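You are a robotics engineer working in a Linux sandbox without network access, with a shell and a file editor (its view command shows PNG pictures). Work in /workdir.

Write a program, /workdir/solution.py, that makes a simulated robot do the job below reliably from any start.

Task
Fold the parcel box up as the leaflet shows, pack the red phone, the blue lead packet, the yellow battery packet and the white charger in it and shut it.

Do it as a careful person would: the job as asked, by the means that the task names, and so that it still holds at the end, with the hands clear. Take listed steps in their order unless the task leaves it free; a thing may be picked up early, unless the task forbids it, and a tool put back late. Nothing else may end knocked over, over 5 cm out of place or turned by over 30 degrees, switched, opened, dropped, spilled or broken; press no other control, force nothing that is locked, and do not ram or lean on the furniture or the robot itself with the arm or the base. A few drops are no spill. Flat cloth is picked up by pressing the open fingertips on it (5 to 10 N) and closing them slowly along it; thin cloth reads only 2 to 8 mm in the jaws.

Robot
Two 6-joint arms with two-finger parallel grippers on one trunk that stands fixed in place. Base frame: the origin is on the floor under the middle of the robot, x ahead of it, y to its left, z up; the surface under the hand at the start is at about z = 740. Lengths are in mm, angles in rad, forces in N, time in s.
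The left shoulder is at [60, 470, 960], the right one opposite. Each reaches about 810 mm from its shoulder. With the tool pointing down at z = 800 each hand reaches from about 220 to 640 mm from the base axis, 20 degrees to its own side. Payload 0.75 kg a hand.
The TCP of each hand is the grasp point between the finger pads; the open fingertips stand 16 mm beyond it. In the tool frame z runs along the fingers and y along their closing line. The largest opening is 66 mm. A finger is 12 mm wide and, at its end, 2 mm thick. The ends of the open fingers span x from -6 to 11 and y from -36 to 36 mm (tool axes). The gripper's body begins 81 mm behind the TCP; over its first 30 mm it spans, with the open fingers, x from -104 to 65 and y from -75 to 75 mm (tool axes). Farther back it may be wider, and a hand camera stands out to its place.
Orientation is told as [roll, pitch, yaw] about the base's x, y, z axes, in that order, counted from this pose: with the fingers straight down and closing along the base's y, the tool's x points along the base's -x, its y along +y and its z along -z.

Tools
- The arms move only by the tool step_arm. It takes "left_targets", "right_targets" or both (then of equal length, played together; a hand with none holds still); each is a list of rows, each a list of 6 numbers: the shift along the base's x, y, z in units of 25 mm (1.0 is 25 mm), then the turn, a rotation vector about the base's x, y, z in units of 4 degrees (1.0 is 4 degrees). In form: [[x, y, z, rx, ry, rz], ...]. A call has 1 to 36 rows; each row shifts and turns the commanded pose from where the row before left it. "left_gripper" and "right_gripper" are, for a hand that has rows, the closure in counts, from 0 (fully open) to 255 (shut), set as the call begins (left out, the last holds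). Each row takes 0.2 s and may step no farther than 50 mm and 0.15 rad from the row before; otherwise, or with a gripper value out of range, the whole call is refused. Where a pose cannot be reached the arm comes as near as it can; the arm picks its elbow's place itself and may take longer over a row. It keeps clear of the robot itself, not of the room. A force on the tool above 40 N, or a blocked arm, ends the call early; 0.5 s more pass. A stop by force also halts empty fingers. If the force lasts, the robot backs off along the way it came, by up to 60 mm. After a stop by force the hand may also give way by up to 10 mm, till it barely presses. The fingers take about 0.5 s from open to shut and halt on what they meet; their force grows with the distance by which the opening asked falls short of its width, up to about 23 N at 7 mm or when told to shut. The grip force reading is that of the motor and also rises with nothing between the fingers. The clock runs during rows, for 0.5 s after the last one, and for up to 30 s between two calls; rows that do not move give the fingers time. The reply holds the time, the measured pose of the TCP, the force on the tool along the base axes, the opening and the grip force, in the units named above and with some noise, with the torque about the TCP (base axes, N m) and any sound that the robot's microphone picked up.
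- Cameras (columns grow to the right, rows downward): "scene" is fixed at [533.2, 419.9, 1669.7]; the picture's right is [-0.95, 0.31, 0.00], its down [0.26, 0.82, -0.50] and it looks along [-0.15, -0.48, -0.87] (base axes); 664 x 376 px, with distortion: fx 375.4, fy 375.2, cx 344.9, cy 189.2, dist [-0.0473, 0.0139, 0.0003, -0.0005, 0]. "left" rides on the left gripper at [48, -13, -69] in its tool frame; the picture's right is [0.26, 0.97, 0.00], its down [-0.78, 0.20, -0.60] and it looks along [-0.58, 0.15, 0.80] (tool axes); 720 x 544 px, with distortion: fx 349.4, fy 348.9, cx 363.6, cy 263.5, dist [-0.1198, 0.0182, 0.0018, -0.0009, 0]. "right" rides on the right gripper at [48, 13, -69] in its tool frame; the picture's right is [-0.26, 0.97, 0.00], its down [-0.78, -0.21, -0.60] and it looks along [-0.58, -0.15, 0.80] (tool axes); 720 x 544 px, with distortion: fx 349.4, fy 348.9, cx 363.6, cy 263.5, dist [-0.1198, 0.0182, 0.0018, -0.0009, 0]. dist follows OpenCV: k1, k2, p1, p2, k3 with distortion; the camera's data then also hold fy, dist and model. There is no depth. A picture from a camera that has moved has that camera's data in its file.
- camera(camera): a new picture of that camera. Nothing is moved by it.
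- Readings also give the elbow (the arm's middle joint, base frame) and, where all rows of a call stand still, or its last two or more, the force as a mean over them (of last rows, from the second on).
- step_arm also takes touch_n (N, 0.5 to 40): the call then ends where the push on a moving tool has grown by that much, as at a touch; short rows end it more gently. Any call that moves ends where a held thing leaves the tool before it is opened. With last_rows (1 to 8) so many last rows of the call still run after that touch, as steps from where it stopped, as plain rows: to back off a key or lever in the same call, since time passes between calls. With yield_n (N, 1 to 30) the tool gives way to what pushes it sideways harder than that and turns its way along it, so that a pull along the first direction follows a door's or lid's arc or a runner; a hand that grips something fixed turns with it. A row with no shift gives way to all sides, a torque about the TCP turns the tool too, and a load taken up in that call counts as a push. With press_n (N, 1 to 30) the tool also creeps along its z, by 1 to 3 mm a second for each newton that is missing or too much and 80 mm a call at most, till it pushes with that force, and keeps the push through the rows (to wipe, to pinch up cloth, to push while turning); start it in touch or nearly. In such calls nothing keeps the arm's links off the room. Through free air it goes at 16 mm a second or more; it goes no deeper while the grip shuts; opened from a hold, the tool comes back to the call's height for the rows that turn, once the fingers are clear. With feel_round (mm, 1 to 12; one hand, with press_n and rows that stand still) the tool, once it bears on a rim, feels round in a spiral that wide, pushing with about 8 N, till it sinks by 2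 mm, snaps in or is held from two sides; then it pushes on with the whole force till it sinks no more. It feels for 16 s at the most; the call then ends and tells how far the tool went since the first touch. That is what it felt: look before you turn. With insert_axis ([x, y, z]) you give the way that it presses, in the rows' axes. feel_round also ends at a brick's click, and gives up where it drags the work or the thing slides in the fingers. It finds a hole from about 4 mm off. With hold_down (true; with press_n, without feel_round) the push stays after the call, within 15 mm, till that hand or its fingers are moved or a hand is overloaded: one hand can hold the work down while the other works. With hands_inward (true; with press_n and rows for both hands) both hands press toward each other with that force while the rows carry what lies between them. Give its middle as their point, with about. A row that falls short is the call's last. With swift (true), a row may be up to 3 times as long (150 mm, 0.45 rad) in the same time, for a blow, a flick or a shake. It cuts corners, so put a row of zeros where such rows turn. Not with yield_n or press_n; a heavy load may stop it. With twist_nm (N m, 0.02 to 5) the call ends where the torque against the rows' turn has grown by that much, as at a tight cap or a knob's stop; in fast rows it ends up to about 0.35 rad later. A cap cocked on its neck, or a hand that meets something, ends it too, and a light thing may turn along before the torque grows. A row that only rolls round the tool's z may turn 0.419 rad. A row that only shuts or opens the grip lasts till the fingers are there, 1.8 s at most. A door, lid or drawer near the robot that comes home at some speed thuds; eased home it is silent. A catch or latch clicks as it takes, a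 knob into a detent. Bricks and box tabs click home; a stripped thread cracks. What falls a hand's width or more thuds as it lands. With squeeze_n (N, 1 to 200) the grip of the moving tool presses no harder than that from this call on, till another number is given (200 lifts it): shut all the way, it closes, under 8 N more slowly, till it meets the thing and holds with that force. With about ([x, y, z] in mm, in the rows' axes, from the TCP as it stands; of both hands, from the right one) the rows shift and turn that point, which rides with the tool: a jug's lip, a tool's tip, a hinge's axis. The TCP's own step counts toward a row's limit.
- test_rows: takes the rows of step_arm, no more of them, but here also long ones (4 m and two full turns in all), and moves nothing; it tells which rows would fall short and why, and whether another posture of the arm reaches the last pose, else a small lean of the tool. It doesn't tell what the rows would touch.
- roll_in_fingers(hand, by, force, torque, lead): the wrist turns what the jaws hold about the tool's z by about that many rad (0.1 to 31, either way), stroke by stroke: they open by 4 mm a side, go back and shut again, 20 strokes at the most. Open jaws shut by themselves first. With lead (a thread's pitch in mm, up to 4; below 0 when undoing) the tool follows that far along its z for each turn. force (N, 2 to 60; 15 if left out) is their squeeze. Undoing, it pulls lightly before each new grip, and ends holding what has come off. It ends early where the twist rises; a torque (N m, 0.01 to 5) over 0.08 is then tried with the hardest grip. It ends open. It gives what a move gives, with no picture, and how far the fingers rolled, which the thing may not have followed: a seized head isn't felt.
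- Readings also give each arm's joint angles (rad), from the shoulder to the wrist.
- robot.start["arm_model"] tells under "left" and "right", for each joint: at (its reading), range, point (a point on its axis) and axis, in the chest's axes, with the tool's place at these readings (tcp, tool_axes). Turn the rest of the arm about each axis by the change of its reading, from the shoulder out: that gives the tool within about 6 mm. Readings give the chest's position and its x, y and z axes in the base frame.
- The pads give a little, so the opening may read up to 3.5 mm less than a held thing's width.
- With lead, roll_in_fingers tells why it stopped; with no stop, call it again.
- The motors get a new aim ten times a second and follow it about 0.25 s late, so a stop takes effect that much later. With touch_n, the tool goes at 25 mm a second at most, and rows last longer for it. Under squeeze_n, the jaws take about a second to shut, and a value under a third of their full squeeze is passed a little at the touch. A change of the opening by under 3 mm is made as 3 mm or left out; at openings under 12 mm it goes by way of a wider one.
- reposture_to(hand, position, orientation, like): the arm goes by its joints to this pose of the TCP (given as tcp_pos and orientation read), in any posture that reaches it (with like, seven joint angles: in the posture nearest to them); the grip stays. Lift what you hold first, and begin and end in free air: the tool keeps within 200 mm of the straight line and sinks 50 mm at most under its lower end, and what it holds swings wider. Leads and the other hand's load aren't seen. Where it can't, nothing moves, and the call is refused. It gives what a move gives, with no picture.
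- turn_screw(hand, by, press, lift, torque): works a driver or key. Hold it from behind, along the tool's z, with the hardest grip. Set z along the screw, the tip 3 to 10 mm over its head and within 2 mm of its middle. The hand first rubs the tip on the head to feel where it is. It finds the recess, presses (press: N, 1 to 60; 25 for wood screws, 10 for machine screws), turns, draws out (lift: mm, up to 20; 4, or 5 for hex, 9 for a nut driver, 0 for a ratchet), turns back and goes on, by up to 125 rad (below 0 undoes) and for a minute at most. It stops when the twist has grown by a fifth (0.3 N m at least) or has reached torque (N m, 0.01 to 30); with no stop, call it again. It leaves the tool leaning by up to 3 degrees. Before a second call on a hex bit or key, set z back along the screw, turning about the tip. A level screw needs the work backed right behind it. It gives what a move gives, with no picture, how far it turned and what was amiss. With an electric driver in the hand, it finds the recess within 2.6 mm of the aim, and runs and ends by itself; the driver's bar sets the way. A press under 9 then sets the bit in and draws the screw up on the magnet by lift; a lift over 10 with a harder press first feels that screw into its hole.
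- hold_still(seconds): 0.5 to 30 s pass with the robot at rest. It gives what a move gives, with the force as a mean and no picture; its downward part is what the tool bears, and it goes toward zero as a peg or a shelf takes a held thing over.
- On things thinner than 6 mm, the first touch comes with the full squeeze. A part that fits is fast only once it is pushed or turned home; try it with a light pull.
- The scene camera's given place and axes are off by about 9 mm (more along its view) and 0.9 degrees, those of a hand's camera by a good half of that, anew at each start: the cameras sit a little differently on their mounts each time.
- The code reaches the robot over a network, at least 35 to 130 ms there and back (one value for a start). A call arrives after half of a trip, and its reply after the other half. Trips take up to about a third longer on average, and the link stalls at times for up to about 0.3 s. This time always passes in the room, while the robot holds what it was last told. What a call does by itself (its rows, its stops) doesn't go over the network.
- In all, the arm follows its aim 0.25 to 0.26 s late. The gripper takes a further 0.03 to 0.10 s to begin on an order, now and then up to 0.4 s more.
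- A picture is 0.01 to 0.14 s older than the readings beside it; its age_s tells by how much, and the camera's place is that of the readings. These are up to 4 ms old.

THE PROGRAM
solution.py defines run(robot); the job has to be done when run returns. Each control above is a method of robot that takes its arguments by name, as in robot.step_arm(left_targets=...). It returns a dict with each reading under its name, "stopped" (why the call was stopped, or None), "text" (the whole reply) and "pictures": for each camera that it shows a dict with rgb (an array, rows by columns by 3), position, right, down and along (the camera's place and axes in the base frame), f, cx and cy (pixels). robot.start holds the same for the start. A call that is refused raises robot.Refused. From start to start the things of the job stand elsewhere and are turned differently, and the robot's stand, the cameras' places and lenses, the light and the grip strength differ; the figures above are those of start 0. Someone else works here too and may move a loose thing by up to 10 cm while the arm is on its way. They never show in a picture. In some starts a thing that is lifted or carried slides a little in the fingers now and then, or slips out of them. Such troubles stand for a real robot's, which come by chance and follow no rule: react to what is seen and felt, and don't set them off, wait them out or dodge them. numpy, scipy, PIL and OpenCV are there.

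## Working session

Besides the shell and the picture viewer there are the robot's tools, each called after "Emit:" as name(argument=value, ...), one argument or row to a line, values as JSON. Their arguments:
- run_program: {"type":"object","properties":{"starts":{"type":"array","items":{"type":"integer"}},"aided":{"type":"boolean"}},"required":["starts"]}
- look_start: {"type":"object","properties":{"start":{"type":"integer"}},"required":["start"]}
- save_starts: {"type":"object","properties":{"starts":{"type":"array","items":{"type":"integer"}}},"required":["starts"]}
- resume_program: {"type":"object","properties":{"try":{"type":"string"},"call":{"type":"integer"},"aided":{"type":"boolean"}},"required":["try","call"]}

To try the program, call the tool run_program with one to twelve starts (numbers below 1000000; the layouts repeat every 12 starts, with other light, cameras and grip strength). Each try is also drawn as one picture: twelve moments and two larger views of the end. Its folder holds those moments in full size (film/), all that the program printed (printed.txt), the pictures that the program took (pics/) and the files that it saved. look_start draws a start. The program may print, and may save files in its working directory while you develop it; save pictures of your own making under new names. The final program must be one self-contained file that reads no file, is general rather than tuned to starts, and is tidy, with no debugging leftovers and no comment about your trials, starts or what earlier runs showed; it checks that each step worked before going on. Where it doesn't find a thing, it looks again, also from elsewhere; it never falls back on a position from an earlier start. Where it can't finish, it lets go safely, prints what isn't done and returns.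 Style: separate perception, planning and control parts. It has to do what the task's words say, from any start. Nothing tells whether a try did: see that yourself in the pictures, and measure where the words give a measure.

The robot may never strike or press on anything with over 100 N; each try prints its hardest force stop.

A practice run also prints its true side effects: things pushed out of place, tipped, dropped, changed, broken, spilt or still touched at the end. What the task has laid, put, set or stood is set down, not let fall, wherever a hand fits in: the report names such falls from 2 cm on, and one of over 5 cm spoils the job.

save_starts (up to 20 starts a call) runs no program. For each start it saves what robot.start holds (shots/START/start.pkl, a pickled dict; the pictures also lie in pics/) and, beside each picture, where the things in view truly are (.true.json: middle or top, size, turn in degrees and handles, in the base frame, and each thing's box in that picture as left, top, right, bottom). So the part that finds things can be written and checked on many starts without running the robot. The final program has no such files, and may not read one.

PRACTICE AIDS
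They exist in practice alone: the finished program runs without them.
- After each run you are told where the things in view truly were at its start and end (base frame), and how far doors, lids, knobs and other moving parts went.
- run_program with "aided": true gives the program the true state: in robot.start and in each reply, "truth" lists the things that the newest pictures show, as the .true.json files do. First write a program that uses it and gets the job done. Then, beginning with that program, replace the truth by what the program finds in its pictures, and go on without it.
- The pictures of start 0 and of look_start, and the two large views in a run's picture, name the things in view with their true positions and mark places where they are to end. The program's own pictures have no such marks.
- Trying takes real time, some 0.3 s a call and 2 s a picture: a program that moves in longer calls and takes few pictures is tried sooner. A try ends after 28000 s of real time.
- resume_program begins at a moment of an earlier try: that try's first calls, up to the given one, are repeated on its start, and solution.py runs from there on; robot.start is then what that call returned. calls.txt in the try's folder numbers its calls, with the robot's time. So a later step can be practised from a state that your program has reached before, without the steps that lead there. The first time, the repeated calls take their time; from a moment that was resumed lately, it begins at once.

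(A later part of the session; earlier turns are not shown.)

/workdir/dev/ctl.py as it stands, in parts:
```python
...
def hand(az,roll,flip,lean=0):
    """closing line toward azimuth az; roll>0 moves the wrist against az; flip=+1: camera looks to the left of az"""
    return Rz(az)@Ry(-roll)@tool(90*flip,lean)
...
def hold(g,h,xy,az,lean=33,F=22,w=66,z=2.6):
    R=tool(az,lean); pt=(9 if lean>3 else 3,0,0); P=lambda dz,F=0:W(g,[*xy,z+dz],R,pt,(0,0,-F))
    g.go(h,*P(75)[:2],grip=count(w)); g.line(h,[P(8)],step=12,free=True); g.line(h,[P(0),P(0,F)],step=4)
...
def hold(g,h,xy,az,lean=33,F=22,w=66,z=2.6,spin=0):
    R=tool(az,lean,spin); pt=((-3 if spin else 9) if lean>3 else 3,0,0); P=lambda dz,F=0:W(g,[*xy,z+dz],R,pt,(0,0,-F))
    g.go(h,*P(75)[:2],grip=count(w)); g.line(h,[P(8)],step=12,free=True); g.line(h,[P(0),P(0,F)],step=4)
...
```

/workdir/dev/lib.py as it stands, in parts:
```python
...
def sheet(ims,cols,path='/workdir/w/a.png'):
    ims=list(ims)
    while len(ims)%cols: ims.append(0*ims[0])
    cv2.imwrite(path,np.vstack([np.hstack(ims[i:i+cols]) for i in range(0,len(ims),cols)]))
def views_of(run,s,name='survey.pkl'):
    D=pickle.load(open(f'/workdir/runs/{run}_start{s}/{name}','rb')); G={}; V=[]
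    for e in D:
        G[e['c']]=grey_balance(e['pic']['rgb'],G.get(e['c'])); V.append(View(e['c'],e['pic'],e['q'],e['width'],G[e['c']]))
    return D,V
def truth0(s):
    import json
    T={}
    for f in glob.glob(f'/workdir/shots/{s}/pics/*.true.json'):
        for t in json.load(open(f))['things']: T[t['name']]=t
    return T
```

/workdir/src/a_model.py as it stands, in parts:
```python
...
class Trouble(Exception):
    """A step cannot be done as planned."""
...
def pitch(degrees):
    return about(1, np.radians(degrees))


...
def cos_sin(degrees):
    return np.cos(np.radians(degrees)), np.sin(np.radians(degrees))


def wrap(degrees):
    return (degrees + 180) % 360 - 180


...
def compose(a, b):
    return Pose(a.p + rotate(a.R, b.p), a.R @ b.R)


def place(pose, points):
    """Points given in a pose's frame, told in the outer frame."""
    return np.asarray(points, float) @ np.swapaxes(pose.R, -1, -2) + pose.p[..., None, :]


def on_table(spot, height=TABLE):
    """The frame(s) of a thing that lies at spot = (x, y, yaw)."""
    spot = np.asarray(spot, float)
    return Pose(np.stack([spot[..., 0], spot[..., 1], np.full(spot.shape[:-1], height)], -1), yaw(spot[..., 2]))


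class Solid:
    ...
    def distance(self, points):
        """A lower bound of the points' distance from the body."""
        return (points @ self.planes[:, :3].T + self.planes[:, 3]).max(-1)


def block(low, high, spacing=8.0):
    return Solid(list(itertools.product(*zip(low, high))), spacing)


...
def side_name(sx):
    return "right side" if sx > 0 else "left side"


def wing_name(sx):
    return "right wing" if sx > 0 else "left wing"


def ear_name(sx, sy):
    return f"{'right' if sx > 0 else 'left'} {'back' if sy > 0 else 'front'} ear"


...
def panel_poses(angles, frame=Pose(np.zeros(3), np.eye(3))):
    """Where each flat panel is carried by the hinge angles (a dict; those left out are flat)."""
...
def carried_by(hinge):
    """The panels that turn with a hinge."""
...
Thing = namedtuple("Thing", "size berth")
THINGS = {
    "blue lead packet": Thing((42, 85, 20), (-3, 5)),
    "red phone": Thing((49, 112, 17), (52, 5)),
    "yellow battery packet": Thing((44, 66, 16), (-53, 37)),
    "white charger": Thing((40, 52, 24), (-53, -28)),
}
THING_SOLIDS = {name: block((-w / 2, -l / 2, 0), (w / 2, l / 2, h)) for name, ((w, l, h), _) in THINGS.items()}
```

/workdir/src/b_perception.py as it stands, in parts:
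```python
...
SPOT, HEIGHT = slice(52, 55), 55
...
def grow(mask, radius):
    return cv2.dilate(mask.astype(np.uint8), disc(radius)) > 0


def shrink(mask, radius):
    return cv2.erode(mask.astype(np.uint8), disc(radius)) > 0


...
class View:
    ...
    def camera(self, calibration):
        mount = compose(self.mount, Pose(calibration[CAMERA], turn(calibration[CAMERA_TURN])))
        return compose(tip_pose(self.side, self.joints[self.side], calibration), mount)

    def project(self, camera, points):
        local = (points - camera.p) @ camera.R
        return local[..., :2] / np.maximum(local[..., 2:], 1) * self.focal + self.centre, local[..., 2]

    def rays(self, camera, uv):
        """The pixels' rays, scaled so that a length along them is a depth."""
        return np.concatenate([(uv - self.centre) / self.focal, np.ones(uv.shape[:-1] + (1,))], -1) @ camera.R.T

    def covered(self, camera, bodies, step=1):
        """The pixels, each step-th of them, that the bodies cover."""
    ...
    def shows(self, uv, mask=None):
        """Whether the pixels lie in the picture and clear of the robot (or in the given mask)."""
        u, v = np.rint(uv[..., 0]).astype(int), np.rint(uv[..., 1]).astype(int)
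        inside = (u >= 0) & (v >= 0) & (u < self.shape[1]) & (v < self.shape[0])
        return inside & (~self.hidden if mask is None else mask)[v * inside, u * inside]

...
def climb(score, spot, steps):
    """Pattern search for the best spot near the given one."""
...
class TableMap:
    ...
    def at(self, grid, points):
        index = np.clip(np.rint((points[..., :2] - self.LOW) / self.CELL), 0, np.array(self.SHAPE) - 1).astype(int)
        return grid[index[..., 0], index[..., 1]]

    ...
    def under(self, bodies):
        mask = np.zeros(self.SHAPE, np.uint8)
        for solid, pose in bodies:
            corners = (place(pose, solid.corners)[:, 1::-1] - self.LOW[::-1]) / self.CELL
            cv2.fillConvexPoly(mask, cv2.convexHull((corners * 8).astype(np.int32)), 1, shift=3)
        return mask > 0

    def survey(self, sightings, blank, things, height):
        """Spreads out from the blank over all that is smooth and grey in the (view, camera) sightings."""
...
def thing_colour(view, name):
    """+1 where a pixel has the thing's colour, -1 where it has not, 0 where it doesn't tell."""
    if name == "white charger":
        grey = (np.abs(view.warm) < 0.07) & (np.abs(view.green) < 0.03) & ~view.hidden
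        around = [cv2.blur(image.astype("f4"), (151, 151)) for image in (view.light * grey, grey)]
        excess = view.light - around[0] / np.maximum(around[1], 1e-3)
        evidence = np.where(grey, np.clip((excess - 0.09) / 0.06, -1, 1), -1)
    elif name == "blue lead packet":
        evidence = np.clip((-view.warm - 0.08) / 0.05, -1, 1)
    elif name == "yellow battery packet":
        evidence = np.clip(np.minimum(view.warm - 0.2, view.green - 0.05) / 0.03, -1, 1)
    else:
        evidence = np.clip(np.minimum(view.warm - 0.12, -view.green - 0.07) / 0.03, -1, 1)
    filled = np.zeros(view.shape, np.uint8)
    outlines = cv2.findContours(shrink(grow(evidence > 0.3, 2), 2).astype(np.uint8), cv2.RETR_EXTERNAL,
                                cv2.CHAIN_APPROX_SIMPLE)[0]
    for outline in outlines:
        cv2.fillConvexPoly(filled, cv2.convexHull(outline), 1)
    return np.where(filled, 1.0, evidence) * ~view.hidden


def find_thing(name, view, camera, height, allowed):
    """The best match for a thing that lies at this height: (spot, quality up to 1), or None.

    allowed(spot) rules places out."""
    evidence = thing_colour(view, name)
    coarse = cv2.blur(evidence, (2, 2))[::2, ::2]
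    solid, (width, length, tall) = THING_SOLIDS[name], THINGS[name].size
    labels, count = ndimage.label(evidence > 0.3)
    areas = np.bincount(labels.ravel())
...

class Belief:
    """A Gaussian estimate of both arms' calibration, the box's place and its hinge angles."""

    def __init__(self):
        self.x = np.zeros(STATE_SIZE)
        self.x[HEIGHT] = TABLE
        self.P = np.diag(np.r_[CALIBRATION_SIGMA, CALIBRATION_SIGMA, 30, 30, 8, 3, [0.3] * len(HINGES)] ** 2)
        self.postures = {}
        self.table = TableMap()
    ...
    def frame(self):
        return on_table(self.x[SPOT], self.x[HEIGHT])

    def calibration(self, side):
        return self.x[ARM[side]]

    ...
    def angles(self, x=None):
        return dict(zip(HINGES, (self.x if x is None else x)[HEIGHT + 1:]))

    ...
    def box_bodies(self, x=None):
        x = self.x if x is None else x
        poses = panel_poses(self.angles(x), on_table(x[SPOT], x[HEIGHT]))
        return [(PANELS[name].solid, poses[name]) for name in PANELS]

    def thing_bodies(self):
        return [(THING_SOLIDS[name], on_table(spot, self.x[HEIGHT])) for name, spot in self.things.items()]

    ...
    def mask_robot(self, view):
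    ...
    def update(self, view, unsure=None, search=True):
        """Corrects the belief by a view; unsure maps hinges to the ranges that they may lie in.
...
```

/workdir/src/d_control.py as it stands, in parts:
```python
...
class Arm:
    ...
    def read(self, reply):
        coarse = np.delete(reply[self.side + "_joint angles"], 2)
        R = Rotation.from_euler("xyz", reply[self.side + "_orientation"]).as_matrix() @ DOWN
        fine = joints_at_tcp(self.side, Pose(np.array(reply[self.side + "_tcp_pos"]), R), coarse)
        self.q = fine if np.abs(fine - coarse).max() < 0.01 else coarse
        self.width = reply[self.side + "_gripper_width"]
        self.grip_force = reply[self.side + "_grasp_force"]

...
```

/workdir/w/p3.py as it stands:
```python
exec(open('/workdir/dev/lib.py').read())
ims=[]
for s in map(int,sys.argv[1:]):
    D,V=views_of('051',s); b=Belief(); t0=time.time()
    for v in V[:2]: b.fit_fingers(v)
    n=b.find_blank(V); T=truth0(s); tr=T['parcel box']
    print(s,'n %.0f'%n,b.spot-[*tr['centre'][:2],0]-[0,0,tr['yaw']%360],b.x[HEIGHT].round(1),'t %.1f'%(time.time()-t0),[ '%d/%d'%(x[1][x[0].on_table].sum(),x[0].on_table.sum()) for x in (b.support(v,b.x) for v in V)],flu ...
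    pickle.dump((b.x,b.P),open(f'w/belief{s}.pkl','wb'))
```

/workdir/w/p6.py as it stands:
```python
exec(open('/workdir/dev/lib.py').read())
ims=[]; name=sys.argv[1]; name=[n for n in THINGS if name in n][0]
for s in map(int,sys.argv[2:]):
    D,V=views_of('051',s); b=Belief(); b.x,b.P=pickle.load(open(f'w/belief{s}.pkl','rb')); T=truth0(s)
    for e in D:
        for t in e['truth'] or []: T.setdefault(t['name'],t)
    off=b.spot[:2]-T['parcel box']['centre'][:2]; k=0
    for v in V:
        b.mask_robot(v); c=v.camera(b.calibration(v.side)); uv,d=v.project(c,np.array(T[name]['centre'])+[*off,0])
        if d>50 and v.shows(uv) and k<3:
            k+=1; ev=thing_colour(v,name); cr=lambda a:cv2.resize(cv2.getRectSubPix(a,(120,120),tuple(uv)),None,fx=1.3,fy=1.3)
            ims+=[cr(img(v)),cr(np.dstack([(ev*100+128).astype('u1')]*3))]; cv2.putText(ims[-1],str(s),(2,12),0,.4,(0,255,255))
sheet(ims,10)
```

View /workdir/w/a.png

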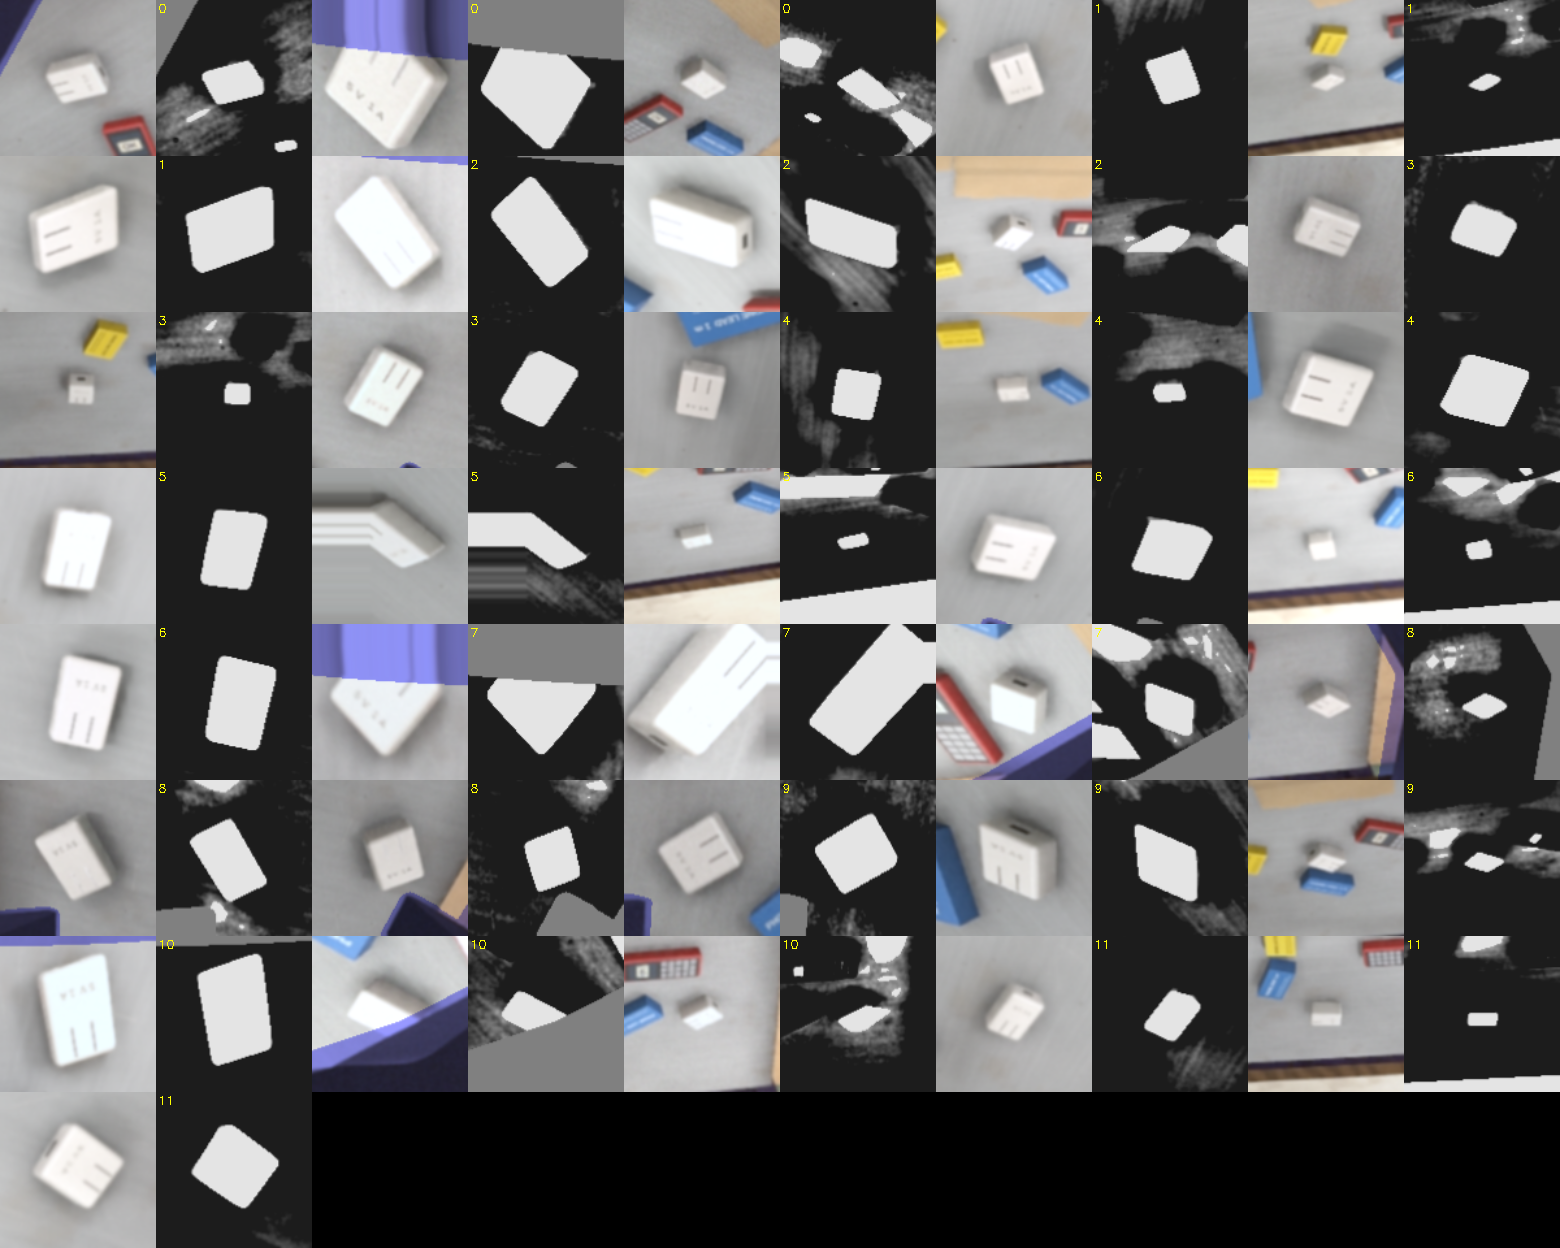

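```bash
cd /workdir; python3 - <<'EOF'
s=open('src/b_perception.py').read()
a=s.index('def find_thing('); b=s.index('class Belief')
s=s[:a]+'''class ThingFinder:
    """Matches one thing's shape to its colour in one view."""

    def __init__(self, name, view, camera, height):
        self.name, self.view, self.camera, self.height = name, view, camera, height
        self.evidence = thing_colour(view, name)
        self.coarse = cv2.blur(self.evidence, (2, 2))[::2, ::2]
        self.sides = np.maximum(self.coarse, 0 if name == "white charger" else -1)

    def masks(self, spot):
        pose = on_table(spot, self.height)
        return [self.view.covered(self.camera, [(solids[self.name], pose)], 2) for solids in (THING_TOPS, THING_SOLIDS)]

    def score(self, spot):
        top, whole = self.masks(spot)
        return self.coarse[top].sum() + 0.6 * self.sides[whole & ~top].sum()

    def quality(self, spot):
        """How well (up to 1) the thing fits there, and how much of its top is in sight."""
        top, whole = self.masks(spot)
        corners = place(on_table(spot, self.height), THING_TOPS[self.name].points)
        uv, depth = self.view.project(self.camera, corners)
        shown = (self.view.shows(uv) & (depth > 50)).mean()
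        if shown < 0.3 or top.sum() < 20:
            return 0.0, 0.0
        beside = grow(whole, 5) & ~grow(whole, 1)
        return self.coarse[top & (self.coarse != 0)].mean() - 1.5 * (self.coarse[beside] > 0).mean(), shown

    def refine(self, spot):
        return climb(self.score, spot, [(3, 3, 4), (1, 1, 1.5)])[0]

    def candidates(self, allowed):
        width, length, tall = THINGS[self.name].size
        labels = ndimage.label(self.evidence > 0.3)[0]
        areas = np.bincount(labels.ravel())
        for blob in np.flatnonzero(areas[1:] > 150) + 1:
            ray = self.view.rays(self.camera, np.argwhere(labels == blob).mean(0)[::-1])
            depth = (self.height + 0.75 * tall - self.camera.p[2]) / min(ray[2], -1e-3)
            middle = self.camera.p + depth * ray
            if 0.15 < areas[blob] * depth ** 2 / (width * length * self.view.focal.prod()) < 3.5 and allowed(middle):
                starts = sorted(([*middle[:2], angle] for angle in range(0, 180, 20)), key=self.score)[-2:]
                yield max((self.refine(climb(self.score, start, [(8, 8, 10)])[0]) for start in starts), key=self.score)


def find_thing(name, sightings, height, allowed):
    """The spot of a thing at this height that the (view, camera) sightings agree on best, or None."""
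    finders = [ThingFinder(name, view, camera, height) for view, camera in sightings]
    best, most = None, 0.2
    for finder in finders:
        for spot in finder.candidates(allowed):
            quality, shown = finder.quality(spot)
            if quality < 0.5:
                continue
            merit = 0.0
            for other in finders:
                if other.quality(spot)[1]:
                    agreement, part = other.quality(other.refine(spot))
                    merit += max(agreement - 0.5, -0.3) * part
            merit *= (0.5 + 0.5 * shown) * (300 / np.linalg.norm(finder.camera.p - [*spot[:2], height])) ** 0.5
            if merit > most:
                best, most = spot, merit
    return best


'''+s[b:]
s+='''
    def sightings(self, views):
        for view in views:
            self.mask_robot(view)
        return [(view, view.camera(self.calibration(view.side))) for view in views]

    def map_table(self, views):
        self.table.survey(self.sightings(views), self.box_bodies(), self.thing_bodies(), self.x[HEIGHT])

    def find_on_table(self, name, views):
        """Looks for a thing on the table, beside the box and the other things; returns whether it was seen."""
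        others = [body for other, body in zip(self.things, self.thing_bodies()) if other != name] + self.box_bodies()[:1]

        def allowed(point):
            free = all(solid.distance((point * [1, 1, 0] + [0, 0, pose.p[2]] - pose.p) @ pose.R) > 8 for solid, pose in others)
            return free and self.table.at(self.table.inset, point) > -50

        spot = find_thing(name, self.sightings(views), self.x[HEIGHT], allowed)
        if spot is not None:
            self.things[name] = spot
        return spot is not None
'''
open('src/b_perception.py','w').write(s)
s=open('src/a_model.py').read()
a=s.index('THINGS = {')
s=s[:a]+'''THINGS = {
    "red phone": Thing((49, 112, 17), (49, 5)),
    "blue lead packet": Thing((42, 85, 20), (-3, -14)),
    "yellow battery packet": Thing((44, 66, 16), (-52, 32)),
    "white charger": Thing((40, 52, 24), (-52, -32)),
}
THING_SOLIDS = {name: block((-w / 2, -l / 2, 0), (w / 2, l / 2, h)) for name, ((w, l, h), _) in THINGS.items()}
THING_TOPS = {name: block((1 - w / 2, 1 - l / 2, h - 1), (w / 2 - 1, l / 2 - 1, h)) for name, ((w, l, h), _) in THINGS.items()}
'''
open('src/a_model.py','w').write(s)
EOF
cat > w/p5.py <<'EOF'
exec(open('/workdir/dev/lib.py').read())
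ims=[]
for s in map(int,sys.argv[1:]):
    D,V=views_of('051',s); b=Belief(); b.x,b.P=pickle.load(open(f'w/belief{s}.pkl','rb')); T=truth0(s)
    for e in D:
        for t in e['truth'] or []: T.setdefault(t['name'],t)
    t0=time.time(); off=b.spot[:2]-T['parcel box']['centre'][:2]; b.map_table(V); o=[]
    for name in THINGS:
        tr=T[name]
        if b.find_on_table(name,V): r=b.things[name]; o.append('%.0f,%.0f,%.0f'%(*(r[:2]-tr['centre'][:2]-off),wrap(2*(r[2]-tr['yaw']))/2))
        else: o.append('none')
    b.map_table(V); print(s,o,'t %.1f'%(time.time()-t0),flush=True)
    pickle.dump((b.x,b.P,b.things,vars(b.table)),open(f'w/scene{s}.pkl','wb'))
EOF
cat >> dev/lib.py <<'EOF'
def scene(s):
    b=Belief(); b.x,b.P,b.things,t=pickle.load(open(f'/workdir/w/scene{s}.pkl','rb')); vars(b.table).update(t); return b
def mapimg(b,tag='',extra=()):
    t=b.table; im=np.zeros(t.SHAPE+(3,),'u1'); im[t.headroom<0]=(0,0,120); im[t.bare]=150; im[t.under(b.box_bodies())]=(90,150,200); im[t.under(b.thing_bodies())]=(255,80,0); im[(195-50)//5]=(0,255,0)
    for bodies,c in extra: m=t.under(bodies); im[m&~shrink(m,1)]=c
    im=cv2.resize(im[::-1,::-1],None,fx=1.5,fy=1.5,interpolation=cv2.INTER_NEAREST); cv2.putText(im,tag,(3,14),0,.45,(0,255,255),1,cv2.LINE_AA); return im
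EOF
(python3 w/p5.py 0 1 2 3 4 5 > w/o1.txt 2>&1 &  python3 w/p5.py 6 7 8 9 10 11 > w/o2.txt 2>&1; wait); cat w/o1.txt w/o2.txt; python3 -c "
exec(open('/workdir/dev/lib.py').read())
sheet([mapimg(scene(s),str(s)) for s in range(12)],3)"
```

```text
0 ['none', '-1,-0,0', '-2,1,-1', '-1,-0,0'] t 5.5
1 ['-2,-3,2', '-5,0,1', '-3,0,-2', '-7,0,2'] t 5.6
2 ['-0,-18,7', '1,0,0', '1,-3,0', '-0,-1,1'] t 5.3
3 ['-3,-3,0', '-5,-1,1', '-3,-0,1', '-8,-1,0'] t 4.2
4 ['2,1,-1', '3,0,-0', '2,-1,0', '-0,0,0'] t 4.6
5 ['-1,-10,2', '2,1,1', '4,-7,-2', '2,-1,0'] t 4.9
6 ['1,-4,-0', '5,-0,-1', '2,-4,0', '1,-0,-3'] t 4.7
7 ['-2,-27,15', '-3,0,0', '-5,2,-1', '-3,-0,0'] t 4.9
8 ['-3,-10,4', '-1,1,0', '-4,-4,2', '-1,-1,0'] t 6.6
9 ['-2,-3,0', '-3,1,0', '-1,2,2', '-3,-2,2'] t 5.1
10 ['-1,-1,0', '0,-0,0', '-1,-2,-0', '-1,-1,-0'] t 4.8
11 ['-0,-0,1', '-0,-1,1', '-1,0,-2', '-3,0,-0'] t 4.6
```

View /workdir/w/a.png

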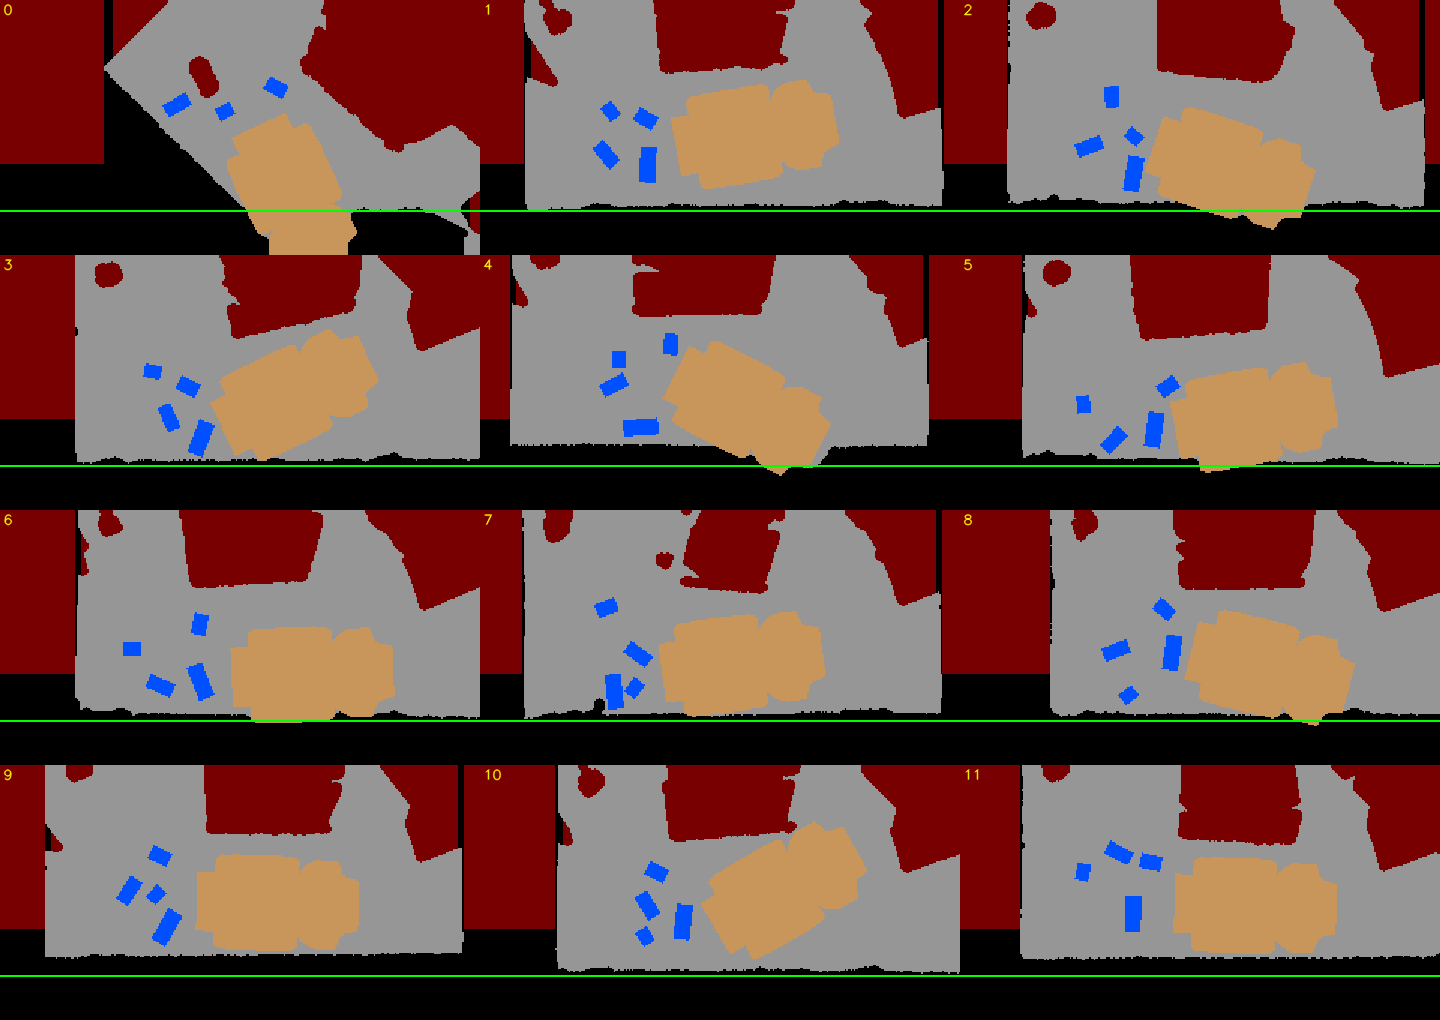

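```bash
cd /workdir; python3 w/p6.py red 0 2 5 7 8
```

```text
(no output)
```

View /workdir/w/a.png

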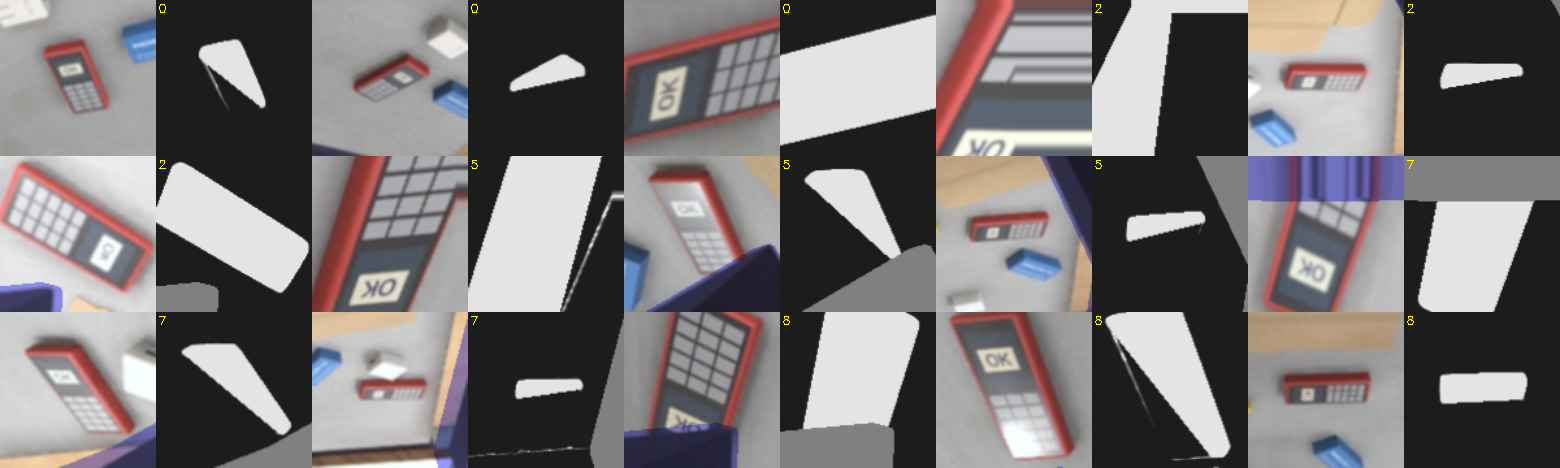

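```bash
cd /workdir; python3 - <<'EOF'
s=open('src/b_perception.py').read()
a=s.index('    else:\n        evidence = np.clip(np.minimum(view.warm - 0.12'); b=s.index('    for outline in outlines:')
s=s[:a]+'''    else:
        faint = ndimage.label(shrink(grow((view.warm > 0.02) & (view.green < -0.022), 2), 2))[0]
        strong = np.bincount(faint[(view.warm > 0.13) & (view.green < -0.08)], minlength=faint.max() + 1)
        evidence = np.where((faint > 0) & (strong > 30)[faint], 1.0, -1.0)
    filled = np.zeros(view.shape, np.uint8)
    blobs = shrink(grow((evidence > 0.3) & ~view.hidden, 2), 2).astype(np.uint8)
    outlines = cv2.findContours(blobs, cv2.RETR_EXTERNAL, cv2.CHAIN_APPROX_SIMPLE)[0]
'''+s[b:]
s=s.replace("merit *= (0.5 + 0.5 * shown) * (300","merit *= quality * shown ** 2 * (300").replace("best, most = None, 0.2","best, most = None, 0.1")
open('src/b_perception.py','w').write(s)
EOF
(python3 w/p5.py 0 1 2 3 4 5 > w/o1.txt 2>&1 &  python3 w/p5.py 6 7 8 9 10 11 > w/o2.txt 2>&1; wait); cat w/o1.txt w/o2.txt
```

```text
0 ['2,-2,0', '-1,-0,0', '-2,1,-1', '-1,-0,0'] t 5.2
1 ['-3,0,2', '-5,0,1', '-3,0,-2', '-6,1,0'] t 4.9
2 ['0,0,-0', '1,0,0', '1,-3,0', '-0,-1,1'] t 3.9
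3 ['-4,-3,0', '-5,-1,1', '-3,-0,1', '-8,-1,0'] t 3.9
4 ['1,-0,-1', '3,0,-0', '2,-1,0', '-0,0,0'] t 4.3
5 ['2,-0,-0', '2,1,1', '4,-7,-2', '2,-1,0'] t 5.0
6 ['-0,-3,-0', '5,-0,-1', '1,-2,-0', '1,-0,-3'] t 4.5
7 ['-4,-9,3', '-3,0,0', '-5,2,-1', '-3,-0,0'] t 4.8
8 ['-2,-3,-2', '-1,1,0', '-4,-4,2', '-3,-3,0'] t 5.3
9 ['-3,-1,0', '-3,1,0', '-1,2,2', '-4,0,2'] t 4.2
10 ['-0,-3,0', '0,-0,0', '-1,-2,1', '-1,-1,-0'] t 4.7
11 ['-1,-0,0', '-0,-1,1', '-1,0,-2', '-3,0,-0'] t 4.3
```

```bash
cd /workdir; cat > src/c_moves.py <<'EOF'


# ======================================================================================
# Planning: what the hands do at each fold
#
# A script is a generator of the actions below, told in the box frame. It reads the hinge angles from a dict that
# is kept up to date while it runs, so the same script can be rehearsed and then performed.
# ======================================================================================

Aim = namedtuple("Aim", "p R force torque")
# Goes to an aim through free air and looks at the box from there.
Approach = namedtuple("Approach", "side aim grip")
# Follows the aims at pace (mm a row) and stays for wait (s). A free move ends out of touch.
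Move = namedtuple("Move", "side aims grip squeeze pace wait free", defaults=(None, None, 8, 0, False))
# Presses harder till the hand is at the aim, and stays there.
Push = namedtuple("Push", "side aim wait")
# Presses a panel onto the table with both fingertips and stays so.
Hold = namedtuple("Hold", "side panel x y azimuth lean spin width force", defaults=(0, OPEN, 22))
# Tells for some hinges the lowest, likeliest and highest angle that they may have now.
Expect = namedtuple("Expect", "ranges")
# Looks, from elsewhere if need be, till these hinges' angles are known.
Look = namedtuple("Look", "side hinges", defaults=((),))

MIDDLE = (TIP_MIDDLE, 0, 0)
SHUT = 0.0
SKIN = CARD / 2


def aim_at(p, R, point=MIDDLE, force=(0, 0, 0)):
    """The aim that puts a point of the tip frame at p, pushing there with the force."""
    lever = R @ point
    return Aim(np.asarray(p, float) - lever, R, np.asarray(force, float), np.cross(lever, force))


def carried(frame, aim):
    return Aim(*compose(frame, aim), frame.R @ aim.force, frame.R @ aim.torque)


def raised(aim, height):
    return Aim(aim.p + height * UP, aim.R, np.zeros(3), np.zeros(3))


def tool(azimuth, lean=0, spin=0):
    """The fingers lean toward the azimuth, their closing line level; with no spin the camera looks that way too."""
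    return yaw(azimuth) @ pitch(-lean) @ yaw(spin) @ DOWN


def along(radius, angle, behind=0.0):
    """The point (u, z) that far along a panel raised by the angle, and behind it on its outer side."""
    c, s = cos_sin(angle)
    return np.array([radius * c + behind * s, radius * s - behind * c])


class Plane:
    """Aims in the upright plane across a hinge: u runs outward from the hinge, z up from it.

    The fingers close along u. Roll tips the wrist inward; pad tells how far outward from between the fingers
    the meant point lies; flip turns the hand half round."""

    def __init__(self, side, hinge, azimuth, flip):
        self.side, self.azimuth, self.flip = side, azimuth, flip
        self.origin, self.outward = np.r_[hinge, SKIN], np.r_[cos_sin(azimuth), 0]

    def aim(self, point, roll, pad, push=(0, 0)):
        R = yaw(self.azimuth) @ pitch(-roll) @ tool(90 * self.flip)
        return aim_at(self.origin + point[0] * self.outward + point[1] * UP, R, (TIP_MIDDLE, -self.flip * pad, 0),
                      push[0] * self.outward + push[1] * UP)


def landing(angles, hold):
    """Brings a hand down for a hold; a raised lid is taken down with it."""
    R = tool(hold.azimuth, hold.lean, hold.spin)
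    corner = (TIP_MIDDLE if not hold.lean else TIP_BACK if hold.spin else TIP_FRONT, 0, 0)
    lifted = [name for name in ("back wall", "lid") if hold.panel in carried_by(name)]

    def at(share, gap=0.0, force=0.0):
        pose = panel_poses({name: share * angles[name] for name in lifted})[hold.panel]
        return aim_at(place(pose, [(hold.x, hold.y, CARD + gap)])[0], R, corner, (0, 0, -force))

    yield Approach(hold.side, raised(at(1, 8), 55), hold.width)
    yield Move(hold.side, [at(1, 8)], pace=12, free=True)
    if sum(angles[name] for name in lifted) > 3:
        yield Move(hold.side, [at(share) for share in (1, 0.8, 0.6, 0.4, 0.2, 0.05)], pace=10)
    yield Move(hold.side, [at(0), at(0, 0, hold.force)], pace=4)
    yield Expect({name: (0, 0, 0) for name in lifted})


def pinch_up(angles, hinge, plane, length, inset, roll=32):
    """Starts a crease: one fingertip presses just inside it, the other squeezes the panel's edge and lifts it."""
    side, span = plane.side, length + inset - 2

    def at(roll, width, force=0, rise=0, pull=0):
        return plane.aim((-inset - 1, SKIN + rise), roll, -width / 2 - 1, (-pull, -force))

    if angles[hinge] < 7:
        yield Approach(side, at(-2, OPEN, rise=45), OPEN)
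    for _ in range(3):
        if angles[hinge] >= 7:
            return
        yield Move(side, [at(-2, OPEN, rise=8)], pace=12, free=True)
        yield Move(side, [at(-2, OPEN), at(-2, OPEN, 20)], pace=3)
        yield Move(side, [at(-2, span + 2, 22, pull=4)], span - 18, 18, wait=0.8)
        yield Move(side, [at(0.6 * roll, span - 1, 22, pull=4), at(roll, span - 3, 22, pull=4)], wait=2)
        yield Move(side, [at(0.7 * roll, span, 8), at(0.4 * roll, span, 4)], squeeze=6)
        yield Move(side, [at(0.2 * roll, OPEN, rise=3), at(-2, OPEN, rise=8), at(-2, OPEN, rise=45)], OPEN, free=True)
        yield Expect({hinge: (-2, 14, 36)})
        yield Look(side, [hinge])
    if angles[hinge] < 7:
        raise Trouble(f"the {hinge} does not come up")


def sweep_over(plane, length, start, end, radius, width=OPEN, roll=-2):
    """Takes a raised panel by its edge with the outer finger's pad, and over to the end angle."""
    def at(point):
        return plane.aim(point, roll, width / 2)

    edge = along(length, start)
    beside = np.array([edge[0] + 9, max(edge[1] - 12, 1)])
    yield Approach(plane.side, at((beside[0], edge[1] + 32)), width)
    yield Move(plane.side, [at(beside + (0, 10))], pace=12, free=True)
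    path = [beside]
    for angle in [*np.arange(start, end - 3, 10), end]:
        if angle <= 90:
            u, z = along(length - 7, angle)
            path.append((u, max(z - 1.5 * (length - 7 - radius), 1)))
        else:
            path.append(along(radius, angle, SKIN))
    yield Move(plane.side, [at(point) for point in path], pace=9)


def overfold(angles, hinge, plane, length, upright, rest):
    """Folds a panel so far past the rest angle that it springs back to it."""
    radius, end = length - 12, min((rest + 1) / 0.6, 172)
    yield from sweep_over(plane, length, angles[hinge], end, radius)
    yield Push(plane.side, plane.aim(along(radius, end, SKIN), -2, OPEN / 2), 6)
    back = [along(radius, angle, 3) for angle in np.arange(end - 20, 105, -20)]
    back += [(-upright, radius), (-upright, length + 8), (15, length + 45)]
    yield Move(plane.side, [plane.aim(point, -2, OPEN / 2) for point in back], pace=14, free=True)
    yield Expect({hinge: (50, rest, 120)})


def fold_side(angles, sx, hold, flip):
    name, ears = side_name(sx), [ear_name(sx, sy) for sy in (1, -1)]
    plane = Plane(OTHER[hold.side], (sx * SIDE_X, -52 * np.sign(hold.y)), 90 - 90 * sx, flip)
    rest = 90.5 if angles[name] < 70 else 93
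    yield hold
    yield from pinch_up(angles, name, plane, SIDE_LENGTH, 5.5)
    yield from overfold(angles, name, plane, SIDE_LENGTH, 8, rest)
    yield Expect({ear: (-50, -20, 6) for ear in ears})
    yield Look(plane.side, [name])


def fold_ear(angles, sx, sy, hold, lean):
    """Swings an ear in with one finger, then pinches it against its side so that it comes to rest square."""
    side, name, R = OTHER[hold.side], ear_name(sx, sy), tool(-90 * sy, lean)

    def at(inward, forward, pad, height=15):
        point = (sx * (SIDE_X - inward), sy * (EAR_Y - forward), height)
        return aim_at(point, R, (TIP_BACK, sx * sy * pad, 0))

    def behind_ear(angle, gap=SKIN, height=15):
        reach, inward = along(42, angle, gap)
        return at(inward, -reach, OPEN / 2, height)

    yield hold
    yield Look(side, [name])
    if angles[name] < 50:
        yield Approach(side, behind_ear(angles[name], 14, 85), OPEN)
        yield Move(side, [behind_ear(angles[name], 14)], pace=12, free=True)
        yield Move(side, [behind_ear(angle) for angle in np.linspace(angles[name], 108, 9)], pace=10, wait=1.2)
        yield Move(side, [at(40, -66, OPEN / 2)], pace=12)
    else:
        yield Approach(side, at(30, -66, -OPEN / 2, 85), OPEN)
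    yield Move(side, [at(30, forward, -OPEN / 2) for forward in (-66, 0, 30)], pace=12)
    yield Move(side, [at(10 - SKIN, 38, 0)], 20, wait=6)
    straighten = [at(inward, 45, OPEN / 2, height) for inward, height in ((-8, 45), (4, 45), (4, 45), (-4, 50), (-4, 100))]
    yield Move(side, [at(20, 45, 0), *straighten], OPEN, pace=12, free=True)
    yield Expect({side_name(sx): (70, 89, 104), name: (-40, 89, 120)})
    yield Look(side, [side_name(sx), name])


def crease_inner_wall(angles, hold, flip):
    """Folds the inner wall flat onto the front wall, which breaks both creases of the wall's top."""
    side = OTHER[hold.side]
    yield hold
    yield from pinch_up(angles, "inner wall", Plane(side, (0, TOP_Y), -90, flip), TOP_Y - INNER_EDGE, 1, 25)
    plane = Plane(side, (0, INNER_Y), -90, flip)
    yield from sweep_over(plane, INNER_Y - INNER_EDGE, angles["wall top"] + angles["inner wall"], 85, 38)

    def at(angle, force=0):
        return plane.aim(along(34, angle) + (0, 2), -5, 11, (0, -force))

    yield Move(side, [at(85)], 22, wait=0.4)
    yield Move(side, [*map(at, range(105, 166, 15)), at(177, 4), at(177, 16)], pace=10, wait=5)
    yield Move(side, [*map(at, (170, 150, 120, 100)), plane.aim((-6, 100), -5, 11)], pace=14, free=True)
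    yield Expect({"wall top": (8, 10, 12), "inner wall": (30, 89, 120)})
    yield Look(side, ["inner wall"])


def strip_point(wall, top, inner, radius, behind=0.0):
    """A point of the inner wall, seen from the front crease; the angles are counted from the table."""
    return along(FRONT_Y - TOP_Y, wall) + along(TOP_Y - INNER_Y, top) + along(radius, inner, behind)


def raise_front_wall(angles, hold, flip):
    """Takes the upright inner wall by its faces and pulls the front wall up by it."""
    side = OTHER[hold.side]
    plane = Plane(side, (0, FRONT_Y), -90, flip)

    def at(wall, inner=90, force=0, rise=0):
        return plane.aim(strip_point(wall, wall + 8, inner, 35) + (0, rise), inner - 90, 0, along(force, wall + 90))

    yield hold
    wall, inner = angles["front wall"], angles["front wall"] + angles["wall top"] + angles["inner wall"]
    yield Approach(side, raised(at(wall, (inner + 90) / 2), 60), OPEN)
    yield Move(side, [at(wall, (inner + 90) / 2)], free=True)
    yield Move(side, [at(wall)], SHUT, wait=1.2)
    pulls = [(5, 90, 4), (15, 90, 7), (30, 90, 5), (45, 90, 4), (60, 90, 3), (75, 88, 3), (85, 86, 3)]
    yield Move(side, [at(*pull) for pull in pulls if pull[0] > wall], pace=6, wait=3)
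    yield Move(side, [at(60), at(50)], pace=10)
    yield Move(side, [at(50), at(50), plane.aim((15, 85), 0, 0), plane.aim((15, 135), -5, 0)], OPEN, pace=15, free=True)
    yield Expect({"front wall": (0, 46, 76), "inner wall": (0, 32, 110)})
    yield Look(side, ["front wall", "inner wall"])


def lock_front_wall(angles, hold, flip, sx, press_flip):
    """Rolls the inner wall over the ears, pinches the double wall, and presses its tabs home with the other hand."""
    side, helper = OTHER[hold.side], hold.side
    plane = Plane(side, (0, FRONT_Y), -90, flip)

    def on_inner_wall(wall, inner, gap=0):
        return plane.aim(along(56, wall) + along(40, inner, gap), -18, -OPEN / 2 - 2)

    def on_top(height, force=0):
        return Plane(helper, (sx * 88, FRONT_Y + 4.5), 90 + 90 * sx, press_flip).aim((0, 60 + height), 26, 0, (0, -force))

    yield hold
    wall, inner = angles["front wall"], angles["front wall"] + angles["wall top"] + angles["inner wall"]
    yield Approach(side, raised(on_inner_wall(wall, inner, 20), 45), OPEN)
    yield Move(side, [on_inner_wall(wall, inner, 20)], pace=15, free=True)
    turns = [(wall + 5, inner), (70, 110), (85, 140), (88, 165), (88, 185)]
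    yield Move(side, [on_inner_wall(max(wall, pair[0]), pair[1]) for pair in turns if pair[1] >= inner])
    for width, height, roll in ((55, 37, -18), (45, 37, -18), (41, 28, -18), (35, 24, -14), (27, 22, -8), (18, 20, -3)):
        yield Move(side, [plane.aim((SKIN + max(width - 45, 0), height), roll, width / 2, (-5, -3))], width, wait=0.4)
    yield Move(side, [plane.aim((SKIN, 20), 0, 5, (-2, 0))], SHUT, wait=1.4)
    pinch = plane.aim((-1, 22), 0, 4, (0, -8))
    yield Move(side, [pinch], wait=0.4)
    yield Expect({"front wall": (90, 90, 90), "wall top": (57, 57, 57), "inner wall": (122, 122, 122)})
    yield Approach(helper, on_top(25), SHUT)
    yield Move(helper, [on_top(8)], free=True)
    yield Move(helper, [on_top(0), on_top(-1, 10), on_top(-2, 20)], pace=4, wait=0.4)
    for squeeze in (14, 8):
        yield Move(side, [pinch], SHUT, squeeze, wait=0.6)
    yield Move(helper, [on_top(-3, 26)], pace=4, wait=0.4)
    yield Move(side, [plane.aim((-3.3, 22), 0, 0)], 30, wait=0.4)
    yield Move(helper, [on_top(-3), on_top(25)], pace=12, free=True)
    yield Leave(helper)
    yield Move(side, [plane.aim((-3.3, 115), 0, 0)], pace=15, free=True)
    yield Expect({"wall top": (84, 84, 84), "front wall": (30, 90, 94), "inner wall": (96, 96, 96)})
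    yield Look(side, ["front wall"])


def lid_point(wall, lid, radius, behind=SKIN):
    """A point of the lid, seen from the back crease; lid is the angle of its own crease."""
    return along(LID_Y - BACK_Y, wall) + along(radius, wall + lid, behind)


def raise_back_wall(angles, hold, flip):
    """Scoops the lid up by its flap till the back wall stands and the lid's crease is broken."""
    side = OTHER[hold.side]
    plane = Plane(side, (0, BACK_Y), 90, flip)
    yield hold
    if angles["back wall"] + angles["lid"] < 4:
        yield from pinch_up(angles, "flap", Plane(side, (0, FLAP_Y), 90, flip), FLAP_EDGE - FLAP_Y, 10)
    start = angles["back wall"] + 0.75 * angles["lid"]
    below = max(start - 5, 0)
    yield Approach(side, plane.aim(along(270, start) + (0, 40), -30, OPEN / 2), OPEN)
    yield Move(side, [plane.aim(along(269, below) + (0, rise), -42, OPEN / 2) for rise in (14, 3)], free=True)
    swing = [plane.aim(along(np.interp(angle, (0, 50), (242, 232)), angle) + (0, 2), np.interp(angle, (20, 70), (-42, -20)),
                       OPEN / 2) for angle in np.linspace(below, 90, 13)]
    yield Move(side, swing, pace=10)

    def at(lid):
        return plane.aim(lid_point(90, lid, 177, 0), -20 - 0.3 * lid, 17)

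    yield Move(side, [at(0)], 34, wait=0.4)
    yield Move(side, [*map(at, range(8, 41, 8))], wait=3)
    back = [plane.aim(along(radius, angle), -20, 17) for radius, angle in ((232, 80), (232, 70), (300, 65))]
    yield Move(side, [at(20), at(0), *back], pace=14, free=True)
    yield Expect({"back wall": (0, 42, 70), "lid": (0, 16, 36), "flap": (0, 19, 40)})
    yield Look(side, ["back wall", "lid"])


def fold_wing(angles, sx, hold, flip):
    name, plane = wing_name(sx), Plane(OTHER[hold.side], (sx * WING_X, 250), 90 - 90 * sx, flip)
    yield hold
    yield from pinch_up(angles, name, plane, WING_LENGTH, 11)
    yield from overfold(angles, name, plane, WING_LENGTH, 12, 101)
    yield Look(plane.side, [name])


def fold_flap(angles, hold, flip):
    side, length = OTHER[hold.side], FLAP_EDGE - FLAP_Y
    plane = Plane(side, (0, FLAP_Y), 90, flip)

    def at(point, force=0):
        return plane.aim(point, -25, 12, (-force, 0))

    def at_edge(angle, depth, force=0, gap=0):
        return at(along(length, angle) + (0.47 * depth + gap, -depth), force)

    yield hold
    yield from pinch_up(angles, "flap", plane, length, 10)
    start = angles["flap"]
    depth = min(9, along(length, start)[1] - 2)
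    yield Approach(side, raised(at_edge(start, depth, gap=12), 50), 24)
    yield Move(side, [at_edge(start, depth, gap=12)], pace=12, free=True)
    rise = [at_edge(start, depth, 3), *(at_edge(angle, 9, 3) for angle in (22, 35, 50) if angle > start + 3)]
    yield Move(side, rise + [at(along(37, angle, SKIN), 2) for angle in (65, 80, 95, 108)], pace=7, wait=4)
    yield Move(side, [at((8, 40)), at((22, 62)), at((40, 110))], pace=12, free=True)
    yield Expect({"flap": (10, 60, 90)})
    yield Look(side, ["flap"])
EOF
python3 - <<'EOF'
s=open('/workdir/src/c_moves.py').read()
s=s.replace('''# Tells for some''','''# Takes a hand out of the way.
Leave = namedtuple("Leave", "side")
# Tells for some''')
open('/workdir/src/c_moves.py','w').write(s)
EOF
python3 - <<'EOF'
exec(open('/workdir/dev/lib.py').read())
for az in (0,90):
  for flip in (1,-1):
    R=yaw(az)@pitch(10)@tool(90*flip); print(az,flip,np.sign(R[:,1]@np.r_[cos_sin(az),0]))
for sx in (1,-1):
  for sy in (1,-1): print(sx,sy,np.sign(tool(-90*sy,30)[0,1]*sx))
EOF
```

```text
0 1 -1.0
0 -1 1.0
90 1 -1.0
90 -1 1.0
1 1 1.0
1 -1 -1.0
-1 1 -1.0
-1 -1 1.0
```

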